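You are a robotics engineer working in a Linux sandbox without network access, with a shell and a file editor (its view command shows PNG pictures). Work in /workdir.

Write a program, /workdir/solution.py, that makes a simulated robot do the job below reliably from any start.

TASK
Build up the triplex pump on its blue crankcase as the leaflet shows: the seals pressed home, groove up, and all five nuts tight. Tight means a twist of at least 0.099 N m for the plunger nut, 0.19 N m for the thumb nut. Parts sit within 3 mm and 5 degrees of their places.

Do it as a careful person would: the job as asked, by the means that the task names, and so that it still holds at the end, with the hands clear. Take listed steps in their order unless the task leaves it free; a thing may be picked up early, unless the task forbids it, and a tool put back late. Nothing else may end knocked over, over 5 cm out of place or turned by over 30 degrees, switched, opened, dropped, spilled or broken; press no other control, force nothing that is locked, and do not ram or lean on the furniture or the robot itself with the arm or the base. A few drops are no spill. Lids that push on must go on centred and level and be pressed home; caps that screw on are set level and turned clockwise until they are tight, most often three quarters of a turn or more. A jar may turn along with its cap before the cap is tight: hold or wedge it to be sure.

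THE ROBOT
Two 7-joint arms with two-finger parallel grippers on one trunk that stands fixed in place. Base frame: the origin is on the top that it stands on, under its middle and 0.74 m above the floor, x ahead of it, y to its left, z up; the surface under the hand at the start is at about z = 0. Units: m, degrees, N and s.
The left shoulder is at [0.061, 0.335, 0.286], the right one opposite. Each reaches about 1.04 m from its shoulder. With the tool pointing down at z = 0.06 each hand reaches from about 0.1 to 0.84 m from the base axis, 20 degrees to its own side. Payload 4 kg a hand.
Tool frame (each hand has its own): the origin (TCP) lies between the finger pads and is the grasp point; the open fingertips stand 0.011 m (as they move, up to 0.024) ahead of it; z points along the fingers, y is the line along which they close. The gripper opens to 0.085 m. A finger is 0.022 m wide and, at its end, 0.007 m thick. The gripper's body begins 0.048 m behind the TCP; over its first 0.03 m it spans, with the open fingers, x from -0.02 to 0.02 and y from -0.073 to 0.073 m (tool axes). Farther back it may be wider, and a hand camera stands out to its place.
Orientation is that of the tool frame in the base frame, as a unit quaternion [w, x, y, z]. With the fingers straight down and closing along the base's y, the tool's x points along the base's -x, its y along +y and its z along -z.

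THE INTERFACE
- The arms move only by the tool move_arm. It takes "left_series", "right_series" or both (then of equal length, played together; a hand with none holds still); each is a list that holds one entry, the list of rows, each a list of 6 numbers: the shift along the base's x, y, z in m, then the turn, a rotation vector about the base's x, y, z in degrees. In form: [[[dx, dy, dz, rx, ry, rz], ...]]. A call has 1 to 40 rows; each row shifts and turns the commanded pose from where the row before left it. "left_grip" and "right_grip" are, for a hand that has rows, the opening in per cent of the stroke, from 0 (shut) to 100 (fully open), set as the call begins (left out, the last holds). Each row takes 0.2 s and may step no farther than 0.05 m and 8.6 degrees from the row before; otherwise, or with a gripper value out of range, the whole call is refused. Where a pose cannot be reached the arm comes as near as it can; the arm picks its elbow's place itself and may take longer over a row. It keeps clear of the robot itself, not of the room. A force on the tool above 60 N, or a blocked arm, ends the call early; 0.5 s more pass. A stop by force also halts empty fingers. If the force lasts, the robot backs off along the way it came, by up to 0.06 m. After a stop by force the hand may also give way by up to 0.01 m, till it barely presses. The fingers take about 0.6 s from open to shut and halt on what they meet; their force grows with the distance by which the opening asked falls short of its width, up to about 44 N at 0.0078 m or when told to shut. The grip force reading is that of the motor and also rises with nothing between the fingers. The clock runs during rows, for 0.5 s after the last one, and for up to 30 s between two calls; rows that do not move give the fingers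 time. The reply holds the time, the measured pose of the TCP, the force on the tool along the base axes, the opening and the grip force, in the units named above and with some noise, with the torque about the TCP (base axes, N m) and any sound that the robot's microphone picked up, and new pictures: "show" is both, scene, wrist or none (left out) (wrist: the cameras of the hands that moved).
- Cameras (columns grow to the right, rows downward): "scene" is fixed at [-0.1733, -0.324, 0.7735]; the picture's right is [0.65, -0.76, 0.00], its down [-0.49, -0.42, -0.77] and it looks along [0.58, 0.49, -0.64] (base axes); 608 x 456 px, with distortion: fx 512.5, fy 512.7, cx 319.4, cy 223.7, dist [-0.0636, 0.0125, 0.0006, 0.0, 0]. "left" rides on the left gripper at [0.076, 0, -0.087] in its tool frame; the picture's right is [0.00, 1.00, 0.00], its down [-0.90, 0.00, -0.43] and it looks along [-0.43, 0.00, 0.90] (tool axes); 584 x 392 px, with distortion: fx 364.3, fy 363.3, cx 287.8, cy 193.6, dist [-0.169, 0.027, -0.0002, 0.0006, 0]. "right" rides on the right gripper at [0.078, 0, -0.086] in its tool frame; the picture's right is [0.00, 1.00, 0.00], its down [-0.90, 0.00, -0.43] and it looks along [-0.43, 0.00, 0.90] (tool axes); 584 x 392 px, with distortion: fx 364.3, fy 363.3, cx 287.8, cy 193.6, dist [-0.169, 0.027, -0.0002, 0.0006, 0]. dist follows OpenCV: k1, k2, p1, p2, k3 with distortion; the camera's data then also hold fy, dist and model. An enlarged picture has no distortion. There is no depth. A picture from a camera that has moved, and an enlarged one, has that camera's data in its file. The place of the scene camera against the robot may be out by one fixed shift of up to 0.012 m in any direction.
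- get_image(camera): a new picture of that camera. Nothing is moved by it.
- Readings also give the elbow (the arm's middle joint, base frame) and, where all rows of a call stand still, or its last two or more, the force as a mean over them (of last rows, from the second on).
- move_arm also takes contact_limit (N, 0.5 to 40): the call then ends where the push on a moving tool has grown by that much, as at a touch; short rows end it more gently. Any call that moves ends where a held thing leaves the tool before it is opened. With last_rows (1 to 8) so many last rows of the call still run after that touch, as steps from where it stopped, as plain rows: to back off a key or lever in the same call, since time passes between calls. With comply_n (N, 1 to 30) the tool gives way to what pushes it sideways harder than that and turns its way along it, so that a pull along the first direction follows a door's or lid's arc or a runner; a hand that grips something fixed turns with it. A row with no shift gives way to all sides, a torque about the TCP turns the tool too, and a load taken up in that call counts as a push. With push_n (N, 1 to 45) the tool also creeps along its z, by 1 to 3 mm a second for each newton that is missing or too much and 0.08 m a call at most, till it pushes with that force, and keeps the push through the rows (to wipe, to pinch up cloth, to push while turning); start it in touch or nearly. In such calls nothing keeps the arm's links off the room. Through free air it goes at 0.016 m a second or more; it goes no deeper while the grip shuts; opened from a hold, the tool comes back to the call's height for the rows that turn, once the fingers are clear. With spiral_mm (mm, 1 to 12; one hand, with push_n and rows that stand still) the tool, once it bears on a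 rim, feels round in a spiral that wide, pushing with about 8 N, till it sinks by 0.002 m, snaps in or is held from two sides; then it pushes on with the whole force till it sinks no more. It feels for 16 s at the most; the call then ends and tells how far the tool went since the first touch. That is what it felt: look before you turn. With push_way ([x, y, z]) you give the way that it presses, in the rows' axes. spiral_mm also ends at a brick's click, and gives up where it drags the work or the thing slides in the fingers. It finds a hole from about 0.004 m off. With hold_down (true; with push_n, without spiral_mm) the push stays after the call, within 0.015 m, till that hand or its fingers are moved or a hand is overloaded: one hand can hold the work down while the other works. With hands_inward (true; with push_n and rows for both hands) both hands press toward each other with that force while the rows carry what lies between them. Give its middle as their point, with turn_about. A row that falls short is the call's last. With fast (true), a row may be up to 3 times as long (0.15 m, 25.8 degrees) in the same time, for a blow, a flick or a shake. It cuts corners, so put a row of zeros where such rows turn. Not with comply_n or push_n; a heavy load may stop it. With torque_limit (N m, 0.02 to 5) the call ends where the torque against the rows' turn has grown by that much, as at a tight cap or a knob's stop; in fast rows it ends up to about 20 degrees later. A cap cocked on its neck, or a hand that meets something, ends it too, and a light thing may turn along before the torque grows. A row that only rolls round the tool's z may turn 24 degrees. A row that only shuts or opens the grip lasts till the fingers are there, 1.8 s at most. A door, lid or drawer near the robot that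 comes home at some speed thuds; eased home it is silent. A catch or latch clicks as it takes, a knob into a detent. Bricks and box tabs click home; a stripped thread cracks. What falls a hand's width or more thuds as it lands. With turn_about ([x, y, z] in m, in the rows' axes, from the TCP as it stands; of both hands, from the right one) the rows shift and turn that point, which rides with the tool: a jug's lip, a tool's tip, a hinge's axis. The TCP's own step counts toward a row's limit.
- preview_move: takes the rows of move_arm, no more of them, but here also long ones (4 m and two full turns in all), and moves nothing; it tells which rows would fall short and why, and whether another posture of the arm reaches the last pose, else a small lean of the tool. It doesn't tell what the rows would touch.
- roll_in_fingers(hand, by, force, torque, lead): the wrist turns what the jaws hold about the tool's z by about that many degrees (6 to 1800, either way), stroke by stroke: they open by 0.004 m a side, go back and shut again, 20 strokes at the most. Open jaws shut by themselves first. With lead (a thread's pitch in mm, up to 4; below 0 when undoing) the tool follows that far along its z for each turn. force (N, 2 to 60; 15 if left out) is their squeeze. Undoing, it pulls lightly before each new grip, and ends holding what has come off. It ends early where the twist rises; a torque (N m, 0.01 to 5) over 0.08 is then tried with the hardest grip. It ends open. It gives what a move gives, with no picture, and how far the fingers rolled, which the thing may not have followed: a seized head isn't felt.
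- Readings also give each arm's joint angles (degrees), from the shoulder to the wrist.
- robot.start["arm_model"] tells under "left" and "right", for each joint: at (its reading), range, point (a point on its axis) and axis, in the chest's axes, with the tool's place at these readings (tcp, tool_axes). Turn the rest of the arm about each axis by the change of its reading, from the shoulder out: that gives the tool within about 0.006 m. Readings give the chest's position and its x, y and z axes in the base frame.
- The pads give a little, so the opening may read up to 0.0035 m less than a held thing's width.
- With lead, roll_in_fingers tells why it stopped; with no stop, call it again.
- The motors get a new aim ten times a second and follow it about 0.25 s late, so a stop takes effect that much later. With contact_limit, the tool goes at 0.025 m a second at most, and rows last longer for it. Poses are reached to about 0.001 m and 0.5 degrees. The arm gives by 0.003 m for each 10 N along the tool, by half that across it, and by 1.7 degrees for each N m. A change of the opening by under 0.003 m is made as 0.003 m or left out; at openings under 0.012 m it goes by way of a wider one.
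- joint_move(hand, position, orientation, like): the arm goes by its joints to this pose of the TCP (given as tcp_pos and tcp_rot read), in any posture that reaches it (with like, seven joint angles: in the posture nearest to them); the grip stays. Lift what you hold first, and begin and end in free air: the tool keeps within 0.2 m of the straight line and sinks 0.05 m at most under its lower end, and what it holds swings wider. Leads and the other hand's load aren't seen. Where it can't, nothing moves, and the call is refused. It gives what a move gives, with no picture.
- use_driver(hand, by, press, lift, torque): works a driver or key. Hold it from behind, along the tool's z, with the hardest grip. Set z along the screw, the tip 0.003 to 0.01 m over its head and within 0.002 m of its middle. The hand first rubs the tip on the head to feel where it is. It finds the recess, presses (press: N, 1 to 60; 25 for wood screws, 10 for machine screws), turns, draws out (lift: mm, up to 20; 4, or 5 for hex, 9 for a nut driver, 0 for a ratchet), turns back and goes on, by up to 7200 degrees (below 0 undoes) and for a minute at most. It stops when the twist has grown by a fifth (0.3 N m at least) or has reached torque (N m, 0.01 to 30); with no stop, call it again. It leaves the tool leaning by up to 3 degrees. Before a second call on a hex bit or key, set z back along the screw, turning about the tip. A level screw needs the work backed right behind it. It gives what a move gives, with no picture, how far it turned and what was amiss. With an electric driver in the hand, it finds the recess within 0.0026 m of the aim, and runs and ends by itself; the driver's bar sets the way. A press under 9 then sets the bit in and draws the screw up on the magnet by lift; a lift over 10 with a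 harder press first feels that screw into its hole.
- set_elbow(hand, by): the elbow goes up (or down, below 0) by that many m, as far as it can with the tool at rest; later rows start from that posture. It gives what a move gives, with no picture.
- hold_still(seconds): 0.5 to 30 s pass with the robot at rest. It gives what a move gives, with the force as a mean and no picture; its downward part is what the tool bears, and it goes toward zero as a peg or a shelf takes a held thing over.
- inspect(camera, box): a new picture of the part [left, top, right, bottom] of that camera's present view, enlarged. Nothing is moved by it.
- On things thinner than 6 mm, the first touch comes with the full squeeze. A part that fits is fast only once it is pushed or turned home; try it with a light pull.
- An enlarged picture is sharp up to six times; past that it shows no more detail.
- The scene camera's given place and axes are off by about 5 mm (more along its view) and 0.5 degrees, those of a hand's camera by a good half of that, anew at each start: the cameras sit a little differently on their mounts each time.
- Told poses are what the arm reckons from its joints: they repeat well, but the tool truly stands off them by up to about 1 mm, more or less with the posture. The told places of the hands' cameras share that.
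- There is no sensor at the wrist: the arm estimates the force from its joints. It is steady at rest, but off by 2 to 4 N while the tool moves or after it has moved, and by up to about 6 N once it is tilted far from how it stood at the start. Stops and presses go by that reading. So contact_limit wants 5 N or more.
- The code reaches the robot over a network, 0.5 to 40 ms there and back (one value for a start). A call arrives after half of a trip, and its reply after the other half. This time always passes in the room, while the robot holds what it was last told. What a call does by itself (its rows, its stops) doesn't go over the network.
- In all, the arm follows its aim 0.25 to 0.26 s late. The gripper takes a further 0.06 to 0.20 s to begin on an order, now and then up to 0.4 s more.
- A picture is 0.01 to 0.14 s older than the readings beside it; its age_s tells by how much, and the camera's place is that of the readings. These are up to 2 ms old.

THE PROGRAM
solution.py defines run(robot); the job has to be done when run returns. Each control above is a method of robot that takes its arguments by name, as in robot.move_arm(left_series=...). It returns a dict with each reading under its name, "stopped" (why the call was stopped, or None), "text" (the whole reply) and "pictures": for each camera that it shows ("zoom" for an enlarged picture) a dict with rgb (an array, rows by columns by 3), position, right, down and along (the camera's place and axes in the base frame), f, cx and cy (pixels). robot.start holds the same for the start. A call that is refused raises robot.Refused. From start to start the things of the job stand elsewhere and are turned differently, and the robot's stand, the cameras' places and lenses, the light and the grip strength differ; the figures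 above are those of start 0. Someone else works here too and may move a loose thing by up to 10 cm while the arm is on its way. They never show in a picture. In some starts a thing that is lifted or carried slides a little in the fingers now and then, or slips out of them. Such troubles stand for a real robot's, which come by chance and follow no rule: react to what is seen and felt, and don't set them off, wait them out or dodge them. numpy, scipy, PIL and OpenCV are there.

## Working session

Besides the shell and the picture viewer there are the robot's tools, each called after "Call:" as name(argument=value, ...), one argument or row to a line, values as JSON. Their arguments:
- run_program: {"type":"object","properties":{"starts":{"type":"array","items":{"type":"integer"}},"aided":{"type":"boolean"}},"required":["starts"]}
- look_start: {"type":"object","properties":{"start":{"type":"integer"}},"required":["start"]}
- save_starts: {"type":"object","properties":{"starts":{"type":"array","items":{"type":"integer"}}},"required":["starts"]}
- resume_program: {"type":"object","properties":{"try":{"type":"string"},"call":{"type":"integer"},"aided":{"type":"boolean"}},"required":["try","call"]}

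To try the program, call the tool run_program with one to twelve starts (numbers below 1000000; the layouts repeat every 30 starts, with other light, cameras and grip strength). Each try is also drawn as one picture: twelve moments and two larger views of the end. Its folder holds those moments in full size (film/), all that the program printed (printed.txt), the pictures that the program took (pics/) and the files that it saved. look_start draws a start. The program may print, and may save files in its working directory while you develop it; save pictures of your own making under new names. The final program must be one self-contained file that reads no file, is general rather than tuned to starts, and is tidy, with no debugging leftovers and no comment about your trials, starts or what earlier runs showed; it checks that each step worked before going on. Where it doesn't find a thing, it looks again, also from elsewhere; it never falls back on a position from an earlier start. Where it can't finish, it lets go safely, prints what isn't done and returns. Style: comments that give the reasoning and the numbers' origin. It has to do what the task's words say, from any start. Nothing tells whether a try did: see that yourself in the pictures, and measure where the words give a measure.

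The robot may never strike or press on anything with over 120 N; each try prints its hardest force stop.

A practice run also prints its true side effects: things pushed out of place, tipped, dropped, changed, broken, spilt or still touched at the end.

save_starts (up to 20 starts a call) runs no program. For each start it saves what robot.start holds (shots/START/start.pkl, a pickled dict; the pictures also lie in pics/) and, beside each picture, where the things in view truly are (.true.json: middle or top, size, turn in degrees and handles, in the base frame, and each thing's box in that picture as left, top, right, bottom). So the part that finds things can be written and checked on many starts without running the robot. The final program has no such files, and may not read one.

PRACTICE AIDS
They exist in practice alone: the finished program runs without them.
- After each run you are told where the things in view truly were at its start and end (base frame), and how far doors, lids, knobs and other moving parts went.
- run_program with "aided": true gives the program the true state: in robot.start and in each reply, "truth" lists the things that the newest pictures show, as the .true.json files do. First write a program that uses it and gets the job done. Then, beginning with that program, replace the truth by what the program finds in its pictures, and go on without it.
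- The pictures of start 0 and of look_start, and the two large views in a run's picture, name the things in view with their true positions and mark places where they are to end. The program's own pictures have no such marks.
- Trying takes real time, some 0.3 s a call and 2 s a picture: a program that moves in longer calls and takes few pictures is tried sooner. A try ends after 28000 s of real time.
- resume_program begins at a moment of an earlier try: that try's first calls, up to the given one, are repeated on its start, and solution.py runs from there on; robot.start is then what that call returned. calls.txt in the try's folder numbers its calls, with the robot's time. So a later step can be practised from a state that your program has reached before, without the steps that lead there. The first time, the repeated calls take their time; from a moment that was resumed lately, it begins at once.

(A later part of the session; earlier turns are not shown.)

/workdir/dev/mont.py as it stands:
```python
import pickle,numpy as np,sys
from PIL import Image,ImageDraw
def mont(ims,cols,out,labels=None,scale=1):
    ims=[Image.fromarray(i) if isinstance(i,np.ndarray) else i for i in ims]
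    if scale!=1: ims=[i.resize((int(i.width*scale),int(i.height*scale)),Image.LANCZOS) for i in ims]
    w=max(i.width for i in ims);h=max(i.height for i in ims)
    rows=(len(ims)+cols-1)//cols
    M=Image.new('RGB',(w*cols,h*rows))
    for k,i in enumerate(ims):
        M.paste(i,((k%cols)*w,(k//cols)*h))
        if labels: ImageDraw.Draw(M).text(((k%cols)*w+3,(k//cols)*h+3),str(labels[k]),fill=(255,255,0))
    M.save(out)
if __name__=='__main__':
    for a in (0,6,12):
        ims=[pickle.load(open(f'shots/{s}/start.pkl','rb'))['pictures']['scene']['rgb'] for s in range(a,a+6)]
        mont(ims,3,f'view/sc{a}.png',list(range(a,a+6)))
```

View /workdir/view/dist.png

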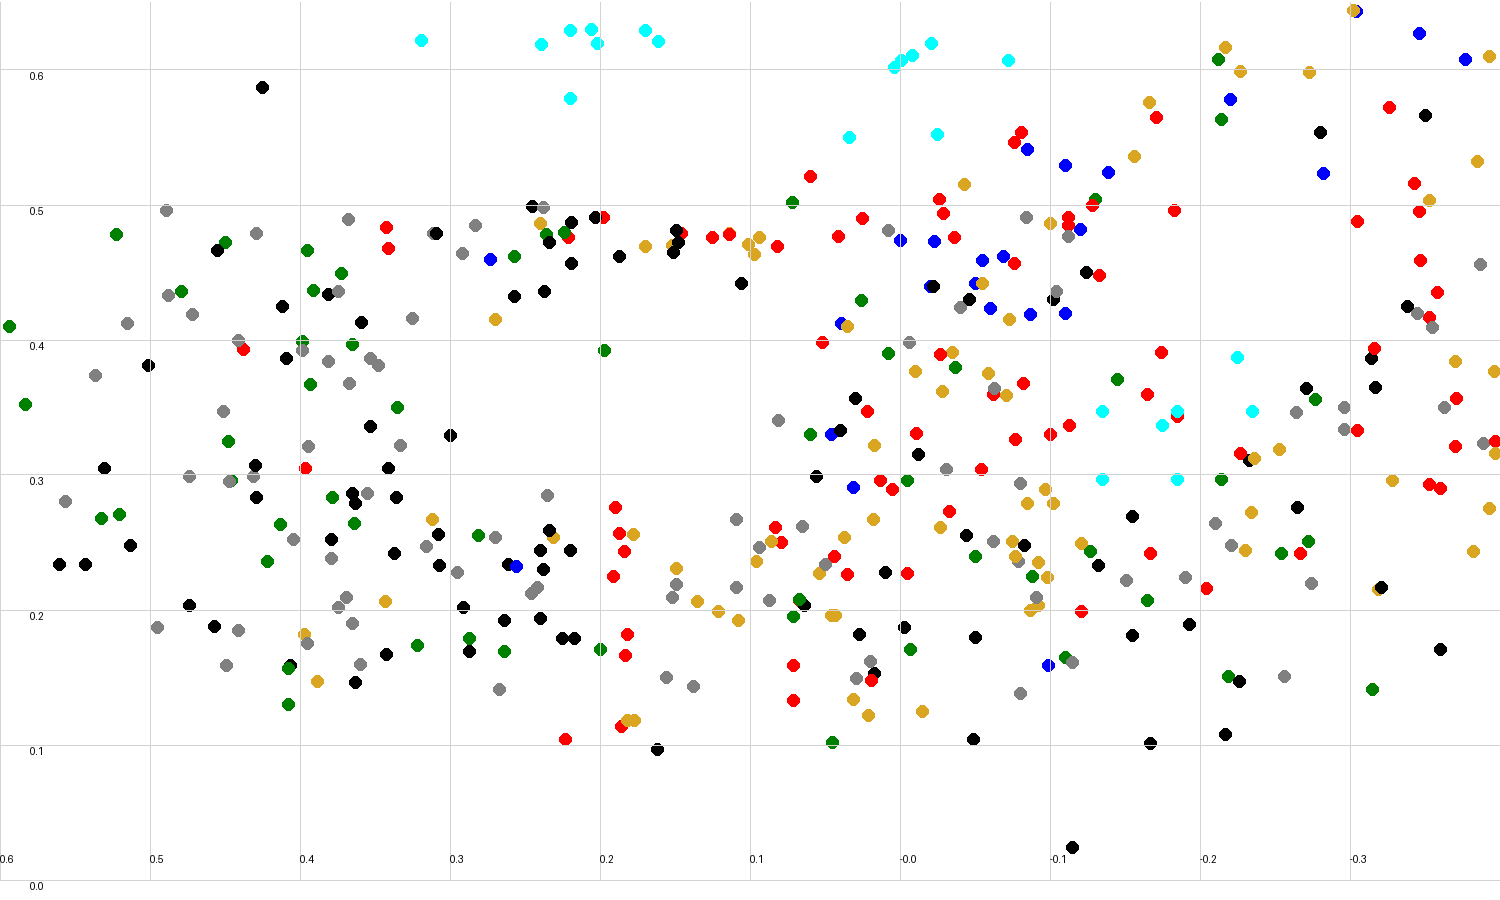

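```bash
cd /workdir; cat > dev/base.py <<'E'
import numpy as np, cv2, pickle, json
from scipy.spatial.transform import Rotation as Rot
def q2R(q): return Rot.from_quat([q[1],q[2],q[3],q[0]]).as_matrix()
def R2q(R):
    q=Rot.from_matrix(R).as_quat(); return [float(q[3]),float(q[0]),float(q[1]),float(q[2])]
DOWN=np.diag([-1.,1,-1])
def rz(a): return Rot.from_euler('z',a,degrees=True).as_matrix()
def ry(a): return Rot.from_euler('y',a,degrees=True).as_matrix()
def rx(a): return Rot.from_euler('x',a,degrees=True).as_matrix()
class Arm:
    def __init__(s,robot,h):
        s.r=robot;s.h=h;s.last=robot.start
        s.p=np.array(robot.start[h+'_tcp_pos']);s.R=q2R(robot.start[h+'_tcp_rot'])
    def sync(s,o):
        s.last=o
        s.p=np.array(o[s.h+'_tcp_pos']);s.R=q2R(o[s.h+'_tcp_rot'])
    def go(s,p=None,R=None,grip=None,step=0.04,n=None,**kw):
        p=s.p if p is None else np.array(p,float);R=s.R if R is None else R
        d=p-s.p;w=Rot.from_matrix(R@s.R.T).as_rotvec(degrees=True)
        if n is None: n=max(1,int(np.ceil(max(np.linalg.norm(d)/step,np.linalg.norm(w)/8))))
        a={s.h+'_series':[[list(map(float,np.r_[d/n,w/n]))]*n]}
        if grip is not None:a[s.h+'_grip']=grip
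        o=s.r.move_arm(**a,**kw); s.last=o
        if o['stopped']: s.sync(o)
        else: s.p=p;s.R=R
        return o
E
cat dev/base.py > solution.py; cat >> solution.py <<'E'
def run(robot):
    print(robot.start.keys()); print(json.dumps(robot.start.get('truth'),default=str))
    print([m for m in dir(robot)])
    L=Arm(robot,'left');R=Arm(robot,'right')
    o=R.go([0.42,0.17,0.28],ry(-30)@DOWN,show='both');print(o['text'])
    for b in ([100,20,300,150],[200,20,400,150],[300,20,500,150]):
        pass
    o=robot.inspect(camera='right',box=[60,0,524,300]);print(o['text'])
    o=R.go([0.44,0.17,0.20],ry(-30)@DOWN,show='both');print(o['text'])
    o=R.go([0.3,-0.2,0.35],DOWN,show='both');print(o['text'])
    for b in ([283,82,400,190],[370,110,492,220],[283,160,400,250],[370,190,480,290],[230,220,370,335]):
        o=robot.inspect(camera='scene',box=b);print(o['text'])
E
```

```text
(no output)
```

Call:
run_program(
  starts=[0],
  aided=true,
)

```text
start 0: the program ran to its end; ended at 6 s after 9 calls; force stops 0; side effects: none; picture: runs/003_start0/film.png
truly, at the start (base frame, m): ceramic plunger middle [0.279, 0.363, 0.02], turned 40.0 degrees; brass ring middle [0.251, -0.075, 0.005], turned 85.0 degrees; ceramic plunger middle [0.233, 0.307, 0.02], turned -107.0 degrees; brass ring middle [0.231, 0.149, 0.005], turned 119.0 degrees; ceramic plunger middle [0.386, 0.409, 0.02], turned -109.0 degrees; brass ring middle [0.479, 0.114, 0.005], turned 120.0 degrees; pump manifold middle [0.419, -0.087, 0.028], turned 81.0 degrees; plunger nut middle [0.368, 0.367, 0.007], turned 133.0 degrees; plunger seal middle [0.304, -0.054, 0.005], turned 49.0 degrees; plunger nut middle [0.299, 0.431, 0.007], turned 80.0 degrees; plunger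 seal middle [0.491, 0.198, 0.005], turned -47.0 degrees; plunger nut middle [0.479, 0.311, 0.007], turned -132.0 degrees; plunger seal middle [0.343, -0.185, 0.005], turned -57.0 degrees; thumb nut middle [0.472, 0.45, 0.007], turned -107.0 degrees; leaflet middle [0.629, 0.17, 0.133], turned -90.0 degrees; push pin middle [0.347, -0.235, 0.016], turned -90.0 degrees
truly, at the end (base frame, m): ceramic plunger middle [0.279, 0.363, 0.02], turned 40.0 degrees; brass ring middle [0.251, -0.075, 0.005], turned 85.0 degrees; ceramic plunger middle [0.233, 0.307, 0.02], turned -107.0 degrees; brass ring middle [0.231, 0.149, 0.005], turned 119.0 degrees; ceramic plunger middle [0.386, 0.409, 0.02], turned -109.0 degrees; brass ring middle [0.479, 0.114, 0.005], turned 120.0 degrees; pump manifold middle [0.419, -0.087, 0.028], turned 81.0 degrees; plunger nut middle [0.368, 0.367, 0.007], turned 133.0 degrees; plunger seal middle [0.304, -0.054, 0.005], turned 49.0 degrees; plunger nut middle [0.299, 0.431, 0.007], turned 80.0 degrees; plunger seal middle [0.491, 0.198, 0.005], turned -47.0 degrees; plunger nut middle [0.479, 0.311, 0.007], turned -132.0 degrees; plunger seal middle [0.343, -0.185, 0.005], turned -57.0 degrees; thumb nut middle [0.472, 0.45, 0.007], turned -107.0 degrees; push pin middle [0.347, -0.235, 0.016], turned -90.0 degrees; push pin middle [0.347, -0.275, 0.016], turned -90.0 degrees
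1, 1.0, 0.0]
left_contact_force: [0.2, -0.1, 0.0]
left_ft_torque: [0.02, 0.01, 0.0]
left_width: 0.0852
left_finger_force: 0.0
left_joint angles: [5.7, 13.6, 30.9, 75.3, -6.9, 92.9, -155.9]
left_elbow: [0.162, 0.326, 0.694]
right_tcp_pos: [0.4201, 0.1696, 0.2791]
right_tcp_rot: [0.256, -0.002, 0.967, 0.0]
right_contact_force: [-0.3, -0.2, -1.5]
right_ft_torque: [-0.09, -0.05, -0.05]
right_width: 0.0852
right_finger_force: 0.1
right_joint angles: [72.0, 34.4, 8.3, 71.4, 24.9, 63.7, 105.5]
right_elbow: [0.139, -0.1049, 0.6331]
right joints allow a turn about the tool's z of: [330.0, -80.0]
chest position: [0.0001, -0.0, 0.2858]
chest axes: [[1.0, 0.0, 0.0], [0.0, 1.0, 0.0], [0.0, 0.0, 1.0]]
1.09 times; it has an f, cx and cy of its own
t: 2.7
left_tcp_pos: [0.4515, 0.4483, 0.4001]
left_tcp_rot: [0.001, -0.001, 1.0, 0.0]
left_contact_force: [0.1, -0.1, 0.0]
left_ft_torque: [0.02, 0.01, 0.0]
left_width: 0.0852
left_finger_force: 0.1
left_joint angles: [5.7, 13.5, 30.9, 75.3, -6.9, 92.9, -155.9]
left_elbow: [0.162, 0.326, 0.694]
right_tcp_pos: [0.44, 0.1702, 0.2]
right_tcp_rot: [0.261, 0.001, 0.965, 0.0]
right_contact_force: [0.9, -0.4, -1.2]
right_ft_torque: [0.02, 0.05, -0.1]
right_width: 0.0852
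right_finger_force: 0.0
right_joint angles: [70.7, 39.6, 8.8, 77.6, 27.5, 52.7, 100.5]
right_elbow: [0.1539, -0.078, 0.609]
right joints allow a turn about the tool's z of: [330.0, -90.0]
chest position: [0.0001, -0.0, 0.2858]
chest axes: [[1.0, 0.0, 0.0], [0.0, 1.0, 0.0], [0.0, 0.0, 1.0]]
t: 5.5
left_tcp_pos: [0.4516, 0.4483, 0.4]
left_tcp_rot: [0.001, 0.0, 1.0, 0.0]
left_contact_force: [0.0, 0.1, -0.1]
left_ft_torque: [0.0, -0.01, 0.0]
left_width: 0.0852
left_finger_force: 0.0
left_joint angles: [5.7, 13.5, 30.9, 75.3, -6.9, 92.9, -155.9]
left_elbow: [0.162, 0.326, 0.694]
right_tcp_pos: [0.3002, -0.1996, 0.3497]
right_tcp_rot: [-0.002, -0.002, 1.0, 0.001]
right_contact_force: [0.3, 0.8, -1.1]
right_ft_torque: [0.06, 0.05, 0.15]
right_width: 0.0852
right_finger_force: 0.1
right_joint angles: [39.3, -5.4, 10.1, 103.7, 0.8, 81.7, 150.9]
right_elbow: [0.033, -0.3589, 0.705]
right joints allow a turn about the tool's z of: [330.0, -20.0]
chest position: [0.0001, -0.0, 0.2858]
chest axes: [[1.0, -0.0001, 0.0], [0.0001, 1.0, 0.0], [0.0, 0.0, 1.0]]
4.17 times; it has an f, cx and cy of its own
4.09 times; it has an f, cx and cy of its own
5.04 times; it has an f, cx and cy of its own
4.52 times; it has an f, cx and cy of its own
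3.94 times; it has an f, cx and cy of its own
```

```bash
cd /workdir; ls -R runs/003_start0; head -c 3500 runs/003_start0/printed.txt; cat runs/003_start0/calls.txt
```

```text
runs/003_start0:
calls.txt
film
film.png
pics
printed.txt
solution.py

runs/003_start0/film:
00_0s.png
01_0s.png
02_2s.png
03_2s.png
04_2s.png
05_3s.png
06_3s.png
07_6s.png
08_6s.png
09_6s.png
10_6s.png
11_6s.png

runs/003_start0/pics:
000_left.json
000_left.png
000_right.json
000_right.png
000_scene.json
000_scene.png
001_right.json
001_right.png
001_scene.json
001_scene.png
002_zoom.json
002_zoom.png
003_right.json
003_right.png
003_scene.json
003_scene.png
004_right.json
004_right.png
004_scene.json
004_scene.png
005_zoom.json
005_zoom.png
006_zoom.json
006_zoom.png
007_zoom.json
007_zoom.png
008_zoom.json
008_zoom.png
009_zoom.json
009_zoom.png
dict_keys(['stopped', 'text', 't', 'left_tcp_pos', 'left_tcp_rot', 'left_contact_force', 'left_ft_torque', 'left_width', 'left_finger_force', 'left_joint angles', 'left_elbow', 'right_tcp_pos', 'right_tcp_rot', 'right_contact_force', 'right_ft_torque', 'right_width', 'right_finger_force', 'right_joint angles', 'right_elbow', 'chest position', 'chest axes', 'truth', 'pictures', 'arm_model'])
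[{"name": "ceramic plunger", "centre": [0.279, 0.363, 0.02], "size": [0.018, 0.018, 0.04], "yaw": 40.0, "tilt": 0, "foot_top_z": [0.0, 0.04]}, {"name": "brass ring", "centre": [0.251, -0.075, 0.005], "size": [0.03, 0.03, 0.01], "yaw": 85.0, "tilt": 0, "foot_top_z": [0.0, 0.01]}, {"name": "ceramic plunger", "centre": [0.233, 0.307, 0.02], "size": [0.018, 0.018, 0.04], "yaw": -107.0, "tilt": 0, "foot_top_z": [0.0, 0.04]}, {"name": "brass ring", "centre": [0.231, 0.149, 0.005], "size": [0.03, 0.03, 0.01], "yaw": 119.0, "tilt": 0, "foot_top_z": [0.0, 0.01]}, {"name": "ceramic plunger", "centre": [0.386, 0.409, 0.02], "size": [0.018, 0.018, 0.04], "yaw": -109.0, "tilt": 0, "foot_top_z": [0.0, 0.04]}, {"name": "brass ring", "centre": [0.479, 0.114, 0.005], "size": [0.03, 0.03, 0.01], "yaw": 120.0, "tilt": 0, "foot_top_z": [0.0, 0.01]}, {"name": "pump manifold", "centre": [0.419, -0.087, 0.028], "size": [0.176, 0.05, 0.056], "yaw": 81.0, "tilt": 0, "foot_top_z": [0.0, 0.056]}, {"name": "plunger nut", "centre": [0.368, 0.367, 0.007], "size": [0.016, 0.016, 0.013], "yaw": 133.0, "tilt": 0, "foot_top_z": [0.0, 0.013]}, {"name": "plunger seal", "centre": [0.304, -0.054, 0.005], "size": [0.028, 0.028, 0.009], "yaw": 49.0, "tilt": 0, "foot_top_z": [0.0, 0.009]}, {"name": "plunger nut", "centre": [0.299, 0.431, 0.007], "size": [0.016, 0.016, 0.013], "yaw": 80.0, "tilt": 0, "foot_top_z": [0.0, 0.013]}, {"name": "plunger seal", "centre": [0.491, 0.198, 0.005], "size": [0.028, 0.028, 0.009], "yaw": -47.0, "tilt": 0, "foot_top_z": [0.0, 0.009]}, {"name": "plunger nut", "centre": [0.479, 0.311, 0.007], "size": [0.016, 0.016, 0.013], "yaw": -132.0, "tilt": 0, "foot_top_z": [0.0, 0.013]}, {"name": "plunger seal", "centre": [0.343, -0.185, 0.005], "size": [0.028, 0.028, 0.009], "yaw": -57.0,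 "tilt": 0, "foot_top_z": [0.0, 0.009]}, {"name": "thumb nut", "centre": [0.472, 0.45, 0.007], "size": [0.026, 0.026, 0.014], "yaw": -107.0, "tilt": 0, "foot_top_z": [0.0, 0.014]}, {"name": "leaflet", "centre": [0.629, 0.17, 0.133], "size": [0.42, 0.193, 0.265], "yaw": -90.0, "tilt": 0, "foot_top_z": [0.0, 0.265]}, {"name": "push pin", "centre": [0.347, -0.235, 0.016], "size": [0.012, 0.012, 0.027], "yaw": -90.0, "tilt": 0, "foot_top_z": [0.002, 0.029]}]
['Refused', '__class__', '__delattr__', '__dict__', '__dir__', '__doc__', '__eq__', '__firstlineno__', '__format__', '__ge__', '__getattr__', '__getattribute__', '__getstate__', '__gt__', '__hash__', '__init__', '__init_subclass__', '__le__', '__lt__', '__module__', '__ne__', '__new__', '__reduce__', '__reduce_ex__', '__repr__', '__setattr__', '__sizeof__', '__static_attributes__', '__str__', '__subclasshook__', '__weakref__', '_answer', '_n', 'start']
t: 1.5
left_tcp_pos: [0.4516, 0.4483, 0.3999]
left_tcp_rot: [0.001, -0.001, 1.0, 0.0]
left_contact_force: [0.2, -0.1, 0.0]
left_ft_torque: [0.02, 0.01, 0.0]
left_width: 0.0852
left_finger_force: 0.0
left_joint angles: [5.7, 13.6, 30.9, 75.3, -6.9, 92.9, -155.9]
left_elbow: [0.162, 0.326, 0.694]
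right_tcp_pos: [0.4201, 0.1696, 0.2791]
right_tcp_rot: [0.256, -0.002, 0.967, 0.0]
right_conta1 1.5 s move_arm
2 1.6 s inspect
3 2.7 s move_arm
4 5.5 s move_arm
5 5.6 s inspect
6 5.6 s inspect
7 5.6 s inspect
8 5.6 s inspect
9 5.6 s inspect
```

View /workdir/runs/003_start0/film.png

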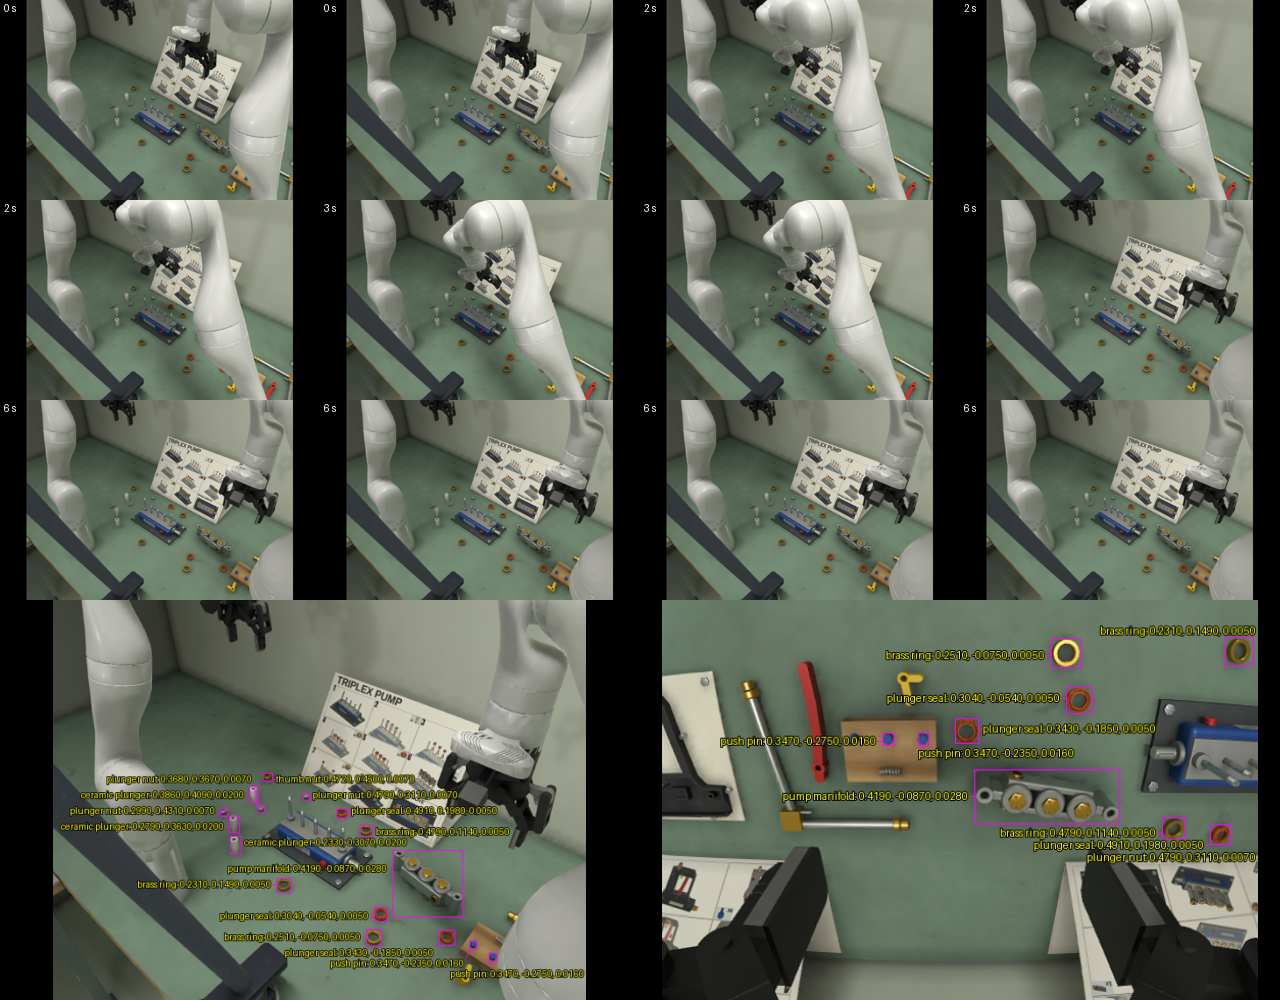

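```bash
cd /workdir; python3 - <<'E'
import sys; sys.path.insert(0,'dev')
from mont import *
P='runs/003_start0/pics/'
mont([Image.open(P+f).rotate(180) for f in ('001_right.png','003_right.png')]+[Image.open(P+f'00{k}_zoom.png') for k in (5,6,7,8)],3,'view/a.png')
E
```

```text
(no output)
```

View /workdir/view/a.png

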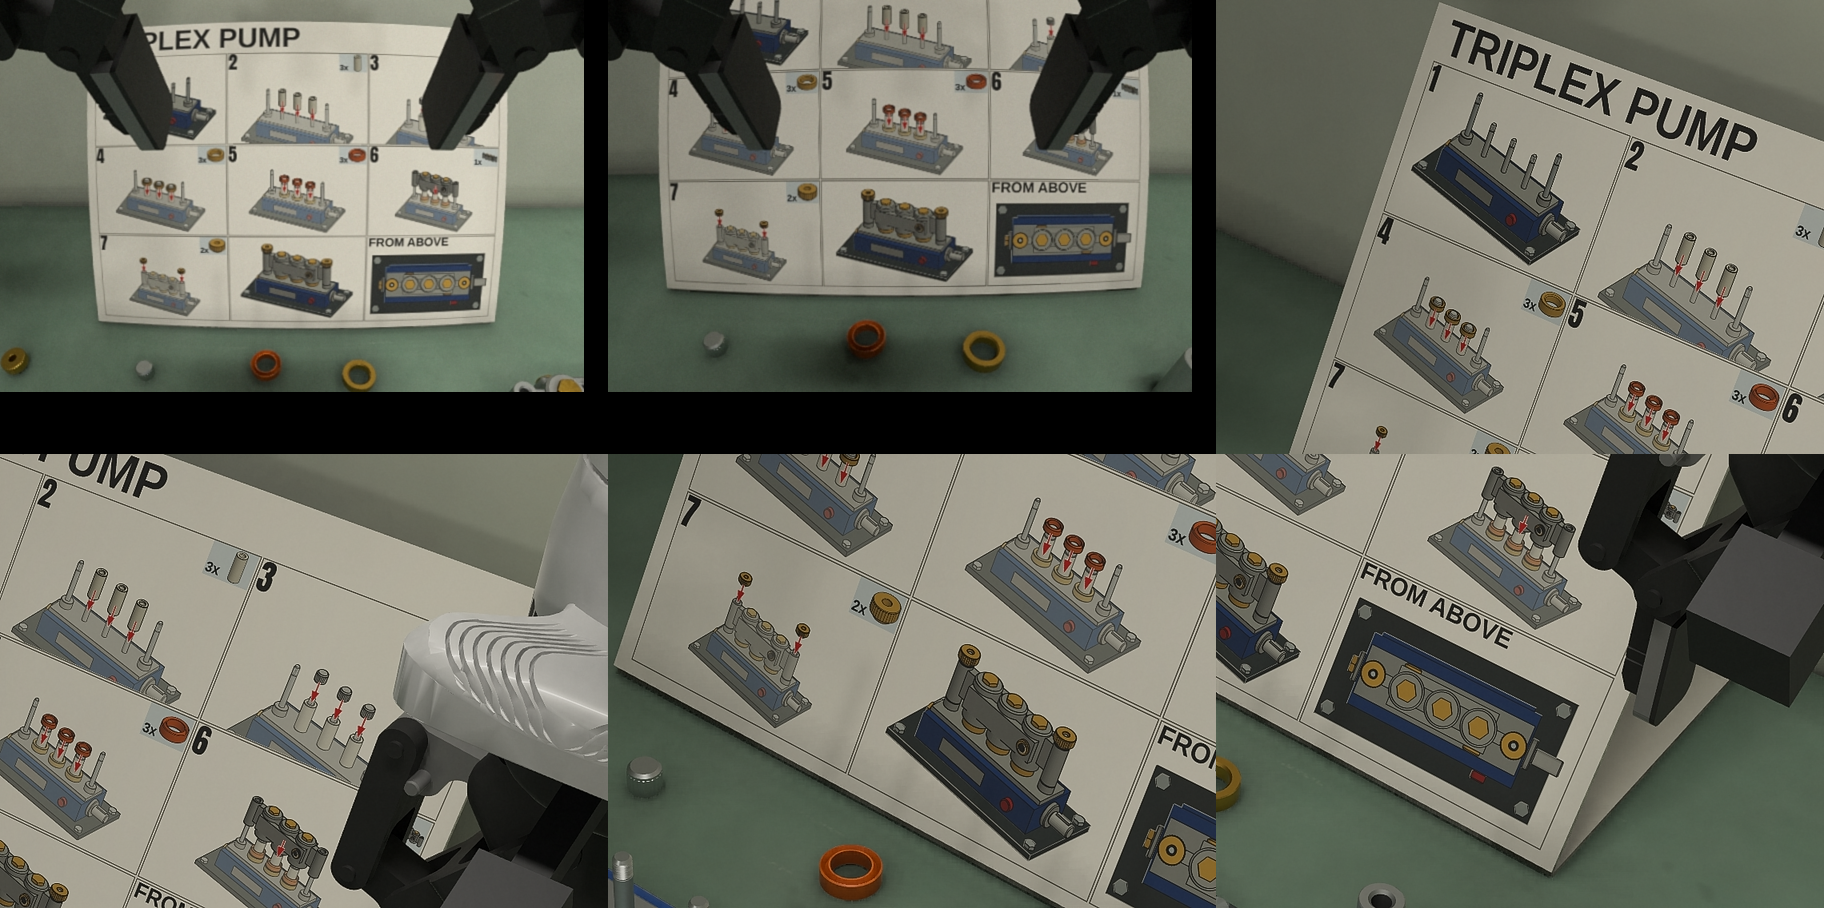

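```bash
cd /workdir; cat >> dev/base.py <<'E'
def proj(pic,P):
    P=np.atleast_2d(P)-pic['position']
    x=P@pic['right']/(P@pic['along']);y=P@pic['down']/(P@pic['along'])
    if 'dist' in pic and pic['dist'] is not None:
        k1,k2,p1,p2,k3=pic['dist'];r2=x*x+y*y;g=1+k1*r2+k2*r2*r2+k3*r2**3
        x,y=x*g+2*p1*x*y+p2*(r2+2*x*x),y*g+p1*(r2+2*y*y)+2*p2*x*y
    return np.c_[pic['f']*x+pic['cx'],pic.get('fy',pic['f'])*y+pic['cy']]
def zoom(robot,cam,pic,P,rad):
    u=proj(pic,P)[0];d=(np.array(P)-pic['position'])@pic['along'];r=rad*pic['f']/d
    H,W=pic['rgb'].shape[:2]
    b=[max(0,u[0]-r*W/H),max(0,u[1]-r),min(W,u[0]+r*W/H),min(H,u[1]+r)]
    return robot.inspect(camera=cam,box=[int(round(v)) for v in b])
E
cat dev/base.py > solution.py; cat >> solution.py <<'E'
def run(robot):
    L=Arm(robot,'left');R=Arm(robot,'right')
    L.go([0.4,0.55,0.35])
    o=R.go([0.42,0.10,0.20],ry(-30)@DOWN,show='wrist')
    pic=o['pictures']['right']
    for P in ([0.555,0.04,0.04],[0.555,0.17,0.04]):
        zoom(robot,'right',pic,P,0.045)
    o=R.go([0.46,0.04,0.20],ry(-30)@DOWN,show='wrist')
    zoom(robot,'right',o['pictures']['right'],[0.60,0.04,0.115],0.045)
    o=R.go([0.42,0.17,0.20],DOWN,show='wrist')
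    pic=o['pictures']['right']
    zoom(robot,'right',pic,[0.491,0.198,0.005],0.02)
    zoom(robot,'right',pic,[0.479,0.114,0.005],0.02)
    zoom(robot,'right',pic,[0.479,0.311,0.005],0.02)
    o=R.go([0.30,0.17,0.17],ry(-25)@DOWN,show='wrist')
    pic=o['pictures']['right']
    zoom(robot,'right',pic,[0.36,0.17,0.06],0.09)
    zoom(robot,'right',pic,[0.36,0.17,0.08],0.04)
    zoom(robot,'right',pic,[0.36,0.10,0.08],0.04)
    o=R.go([0.42,0.17,0.22],DOWN,show='wrist')
    zoom(robot,'right',o['pictures']['right'],[0.36,0.17,0.06],0.09)
    o=R.go([0.34,-0.087,0.12],ry(-25)@DOWN,show='wrist')
    zoom(robot,'right',o['pictures']['right'],[0.419,-0.087,0.03],0.07)
    o=R.go([0.46,-0.087,0.17],DOWN,show='wrist')
    zoom(robot,'right',o['pictures']['right'],[0.419,-0.087,0.03],0.07)
    o=R.go([0.46,-0.087,0.17],ry(35)@DOWN,show='wrist')
    zoom(robot,'right',o['pictures']['right'],[0.419,-0.087,0.03],0.07)
    o=L.go([0.40,0.43,0.12],DOWN,show='wrist')
    pic=o['pictures']['left']
    zoom(robot,'left',pic,[0.386,0.409,0.02],0.03)
    zoom(robot,'left',pic,[0.472,0.45,0.007],0.02)
    zoom(robot,'left',pic,[0.368,0.367,0.007],0.02)
    print(o['text'])
E
```

```text
(no output)
```

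Call:
run_program(
  starts=[0],
)

```text
start 0: the program ran to its end; ended at 16 s after 26 calls; force stops 0; side effects: none; picture: runs/004_start0/film.png
truly, at the start (base frame, m): ceramic plunger middle [0.279, 0.363, 0.02], turned 40.0 degrees; brass ring middle [0.251, -0.075, 0.005], turned 85.0 degrees; ceramic plunger middle [0.233, 0.307, 0.02], turned -107.0 degrees; brass ring middle [0.231, 0.149, 0.005], turned 119.0 degrees; ceramic plunger middle [0.386, 0.409, 0.02], turned -109.0 degrees; brass ring middle [0.479, 0.114, 0.005], turned 120.0 degrees; pump manifold middle [0.419, -0.087, 0.028], turned 81.0 degrees; plunger nut middle [0.368, 0.367, 0.007], turned 133.0 degrees; plunger seal middle [0.304, -0.054, 0.005], turned 49.0 degrees; plunger nut middle [0.299, 0.431, 0.007], turned 80.0 degrees; plunger seal middle [0.491, 0.198, 0.005], turned -47.0 degrees; plunger nut middle [0.479, 0.311, 0.007], turned -132.0 degrees; plunger seal middle [0.343, -0.185, 0.005], turned -57.0 degrees; thumb nut middle [0.472, 0.45, 0.007], turned -107.0 degrees; leaflet middle [0.629, 0.17, 0.133], turned -90.0 degrees; push pin middle [0.347, -0.235, 0.016], turned -90.0 degrees
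truly, at the end (base frame, m): ceramic plunger middle [0.279, 0.363, 0.02], turned 40.0 degrees; brass ring middle [0.251, -0.075, 0.005], turned 85.0 degrees; ceramic plunger middle [0.233, 0.307, 0.02], turned -107.0 degrees; brass ring middle [0.231, 0.149, 0.005], turned 119.0 degrees; ceramic plunger middle [0.386, 0.409, 0.02], turned -109.0 degrees; brass ring middle [0.479, 0.114, 0.005], turned 120.0 degrees; pump manifold middle [0.419, -0.087, 0.028], turned 81.0 degrees; plunger nut middle [0.368, 0.367, 0.007], turned 133.0 degrees; plunger seal middle [0.304, -0.054, 0.005], turned 49.0 degrees; plunger nut middle [0.299, 0.431, 0.007], turned 80.0 degrees; plunger seal middle [0.491, 0.198, 0.005], turned -47.0 degrees; plunger nut middle [0.479, 0.311, 0.007], turned -132.0 degrees; plunger seal middle [0.343, -0.185, 0.005], turned -57.0 degrees; thumb nut middle [0.472, 0.45, 0.007], turned -107.0 degrees; push pin middle [0.347, -0.235, 0.016], turned -90.0 degrees; trigger spring middle [0.387, -0.275, 0.025], turned -90.0 degrees
t: 16.1
left_tcp_pos: [0.3993, 0.431, 0.1197]
left_tcp_rot: [0.0, 0.0, 1.0, 0.001]
left_contact_force: [-2.7, 2.5, 0.2]
left_ft_torque: [-0.5, -0.35, -0.09]
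left_width: 0.0852
left_finger_force: 0.0
left_joint angles: [4.3, 23.3, 27.5, 120.2, -16.4, 40.0, -146.0]
left_elbow: [0.229, 0.323, 0.671]
right_tcp_pos: [0.46, -0.087, 0.1707]
right_tcp_rot: [-0.301, -0.001, 0.954, 0.0]
right_contact_force: [0.5, 1.0, -0.5]
right_ft_torque: [-0.19, -0.21, 0.09]
right_width: 0.0852
right_finger_force: 0.0
right_joint angles: [13.2, 54.9, -22.9, 58.5, 0.9, 99.6, 148.0]
right_elbow: [0.3952, -0.2582, 0.5299]
left joints allow a turn about the tool's z of: [360.0, -80.0]
chest position: [0.0001, -0.0, 0.2858]
chest axes: [[1.0, 0.0, 0.0], [0.0, 1.0, 0.0], [0.0, 0.0, 1.0]]
```

```bash
cd /workdir; ls runs/004_start0/pics | grep png | tr '\n' ' '; python3 - <<'E'
import sys,glob; sys.path.insert(0,'dev')
from mont import *
F=sorted(glob.glob('runs/004_start0/pics/*zoom.png'))
mont([Image.open(f).rotate(180) for f in F[:9]],3,'view/a.png')
mont([Image.open(f).rotate(180) for f in F[9:]],3,'view/b.png')
E
cat runs/004_start0/pics/002_zoom.json
```

```text
000_left.png 000_right.png 000_scene.png 002_right.png 003_zoom.png 004_zoom.png 005_right.png 006_zoom.png 007_right.png 009_zoom.png 010_zoom.png 011_zoom.png 012_right.png 013_zoom.png 014_zoom.png 015_zoom.png 016_right.png 017_zoom.png 018_right.png 020_zoom.png 021_right.png 022_zoom.png 023_right.png 024_zoom.png 025_left.png 027_zoom.png 028_zoom.png 029_zoom.png cat: runs/004_start0/pics/002_zoom.json: No such file or directory
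```

View /workdir/view/a.png

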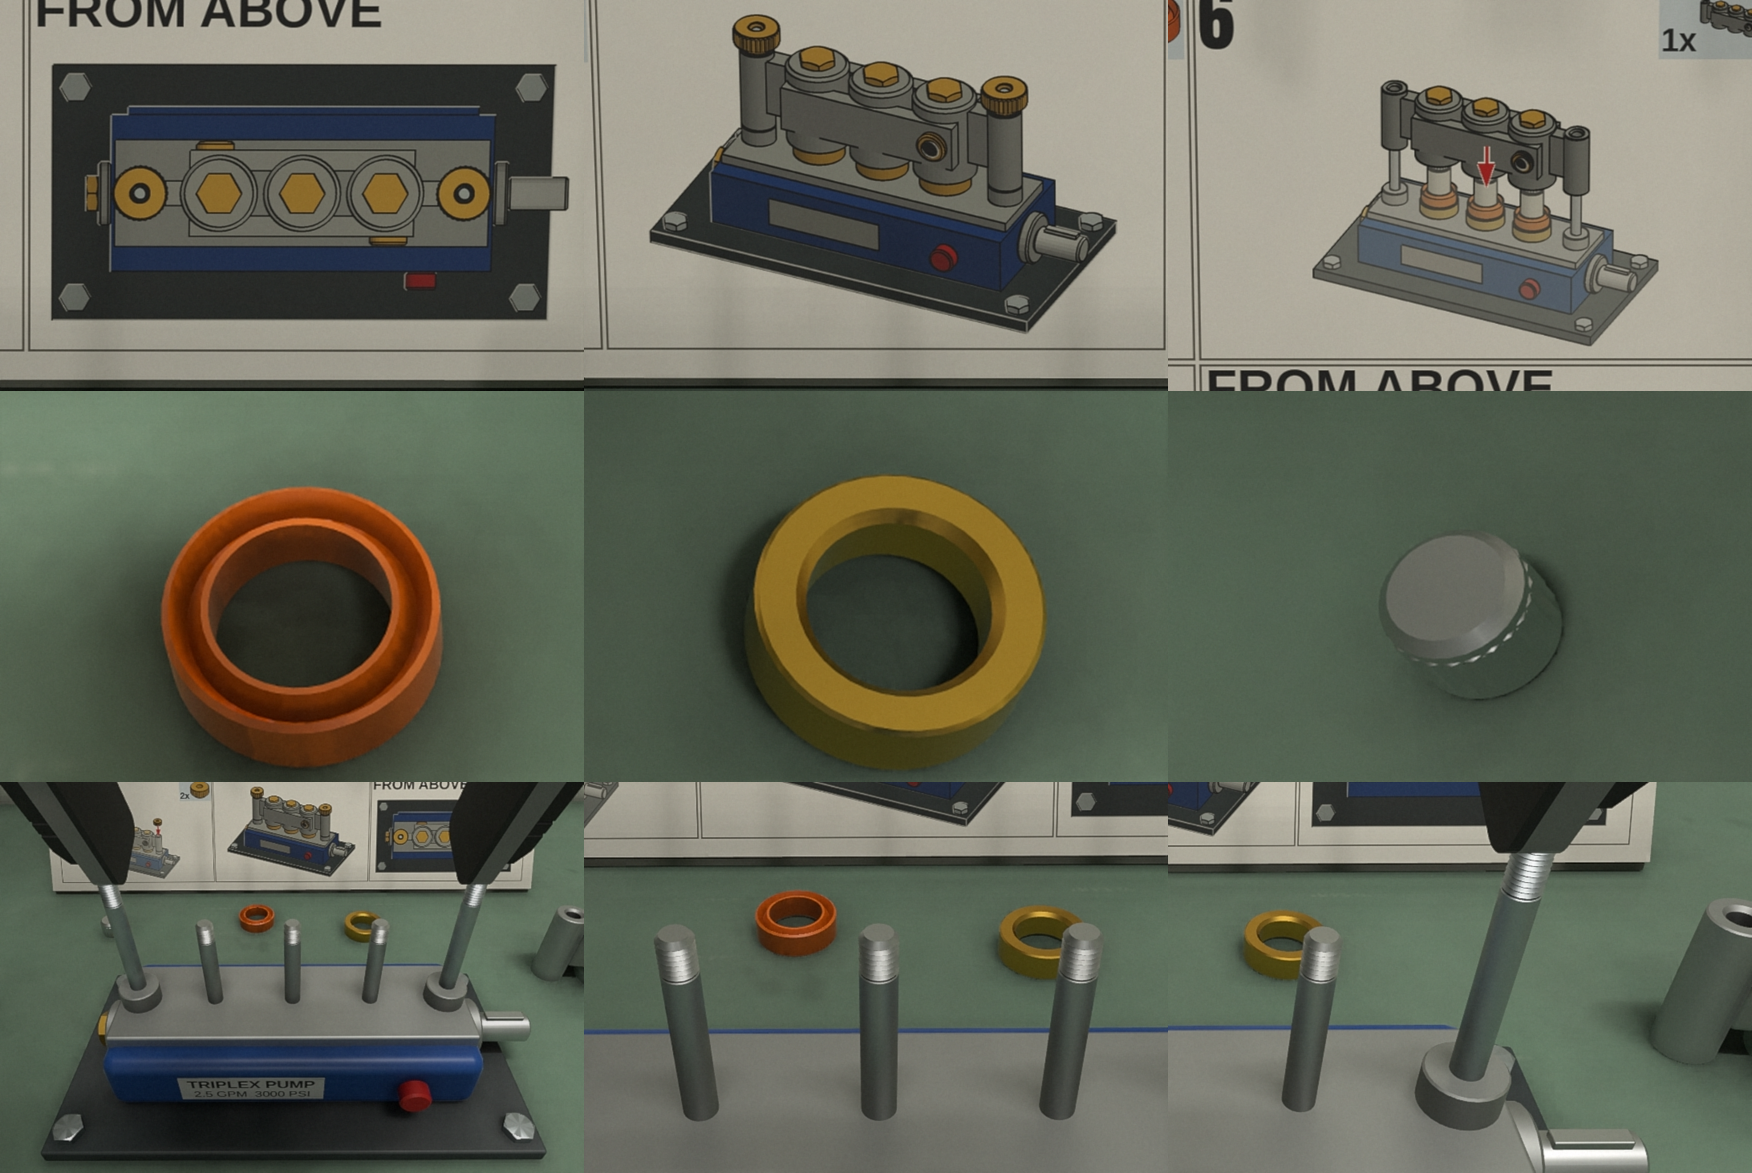

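View /workdir/view/b.png

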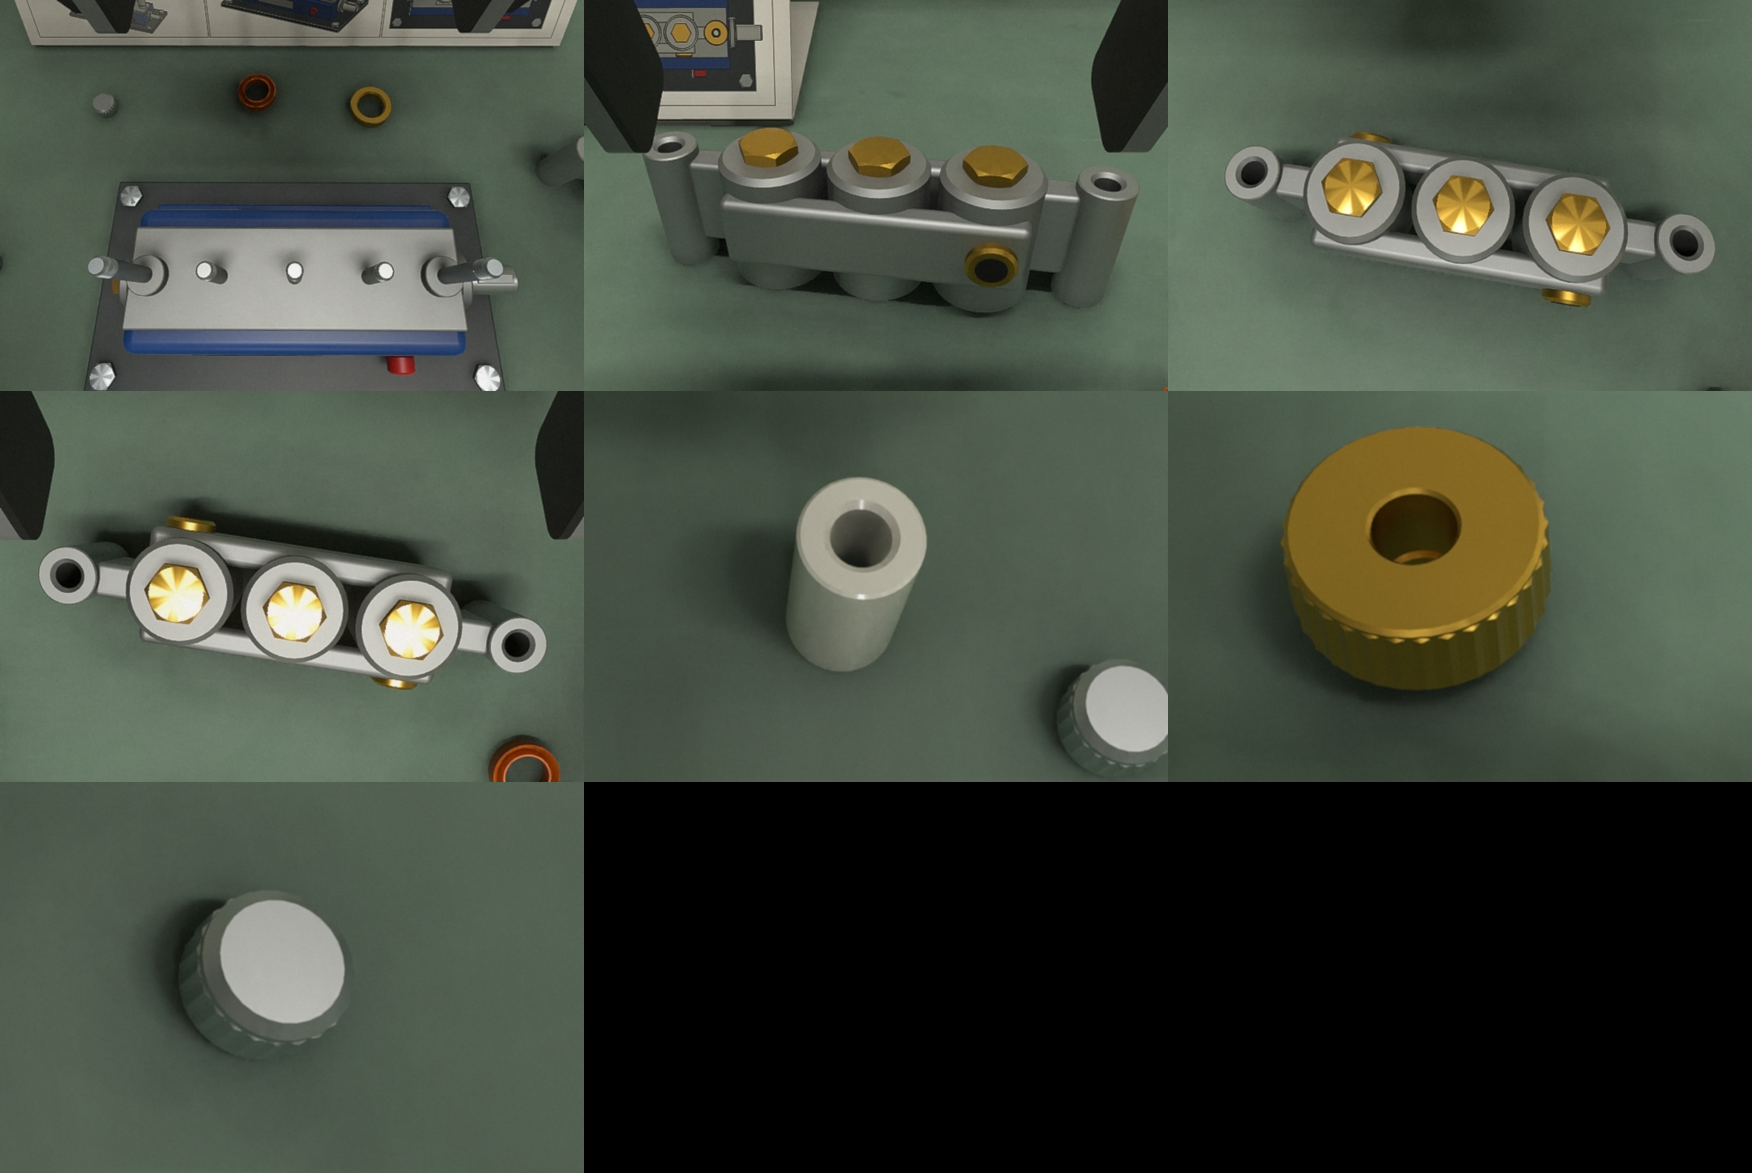

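```bash
cd /workdir; for f in 012_right 013_zoom 014_zoom 015_zoom 017_zoom 027_zoom; do cat runs/004_start0/pics/$f.json; echo; done
python3 - <<'E'
import sys,glob; sys.path.insert(0,'dev')
from mont import *
P='runs/004_start0/pics/'
ims=[]
for f in ('013_zoom','017_zoom'):
    im=Image.open(P+f+'.png').resize((584*3,392*3),Image.LANCZOS)
    d=ImageDraw.Draw(im)
    for x in range(0,584,50): d.line([(x*3,0),(x*3,12)],fill='yellow');d.text((x*3+2,12),str(x),fill='yellow')
    for y in range(0,392,50): d.line([(0,y*3),(12,y*3)],fill='yellow');d.text((14,y*3),str(y),fill='yellow')
    im.save('view/'+f+'.png')
E
```

```text
{"position": [0.1921, 0.1701, 0.215], "right": [0.0005, 1.0, 0.0027], "down": [0.6321, -0.0024, 0.7749], "along": [0.7749, 0.0013, -0.6321], "f": 364.3, "cx": 287.8, "cy": 193.6, "fy": 363.3, "dist": [-0.169, 0.027, -0.0002, 0.0006, 0], "model": "radial", "age_s": 0.132}
{"position": [0.1921, 0.1701, 0.215], "right": [0.0004, 1.0, 0.0027], "down": [0.6321, -0.0023, 0.7749], "along": [0.7749, 0.0014, -0.6321], "f": 445.8, "cx": 293.7, "cy": 227.6, "age_s": 0.119}
{"position": [0.1921, 0.1702, 0.215], "right": [0.0003, 1.0, 0.0027], "down": [0.6321, -0.0023, 0.7749], "along": [0.7749, 0.0015, -0.6321], "f": 1032.1, "cx": 294.5, "cy": 187.1, "age_s": 0.105}
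{"position": [0.1921, 0.1702, 0.215], "right": [0.0003, 1.0, 0.0027], "down": [0.6321, -0.0023, 0.7749], "along": [0.7749, 0.0015, -0.6321], "f": 970.7, "cx": 626.2, "cy": 187.1, "age_s": 0.115}
{"position": [0.3415, 0.1696, 0.3058], "right": [-0.0027, 1.0, 0.0012], "down": [0.9007, 0.002, 0.4344], "along": [0.4344, 0.0022, -0.9007], "f": 440.4, "cx": 292.2, "cy": 297.8, "age_s": 0.127}
{"position": [0.3234, 0.431, 0.2078], "right": [-0.0008, 1.0, 0.0008], "down": [0.9013, 0.0004, 0.4332], "along": [0.4332, 0.0011, -0.9013], "f": 1239.6, "cx": 437.3, "cy": 358.7, "age_s": 0.119}
```

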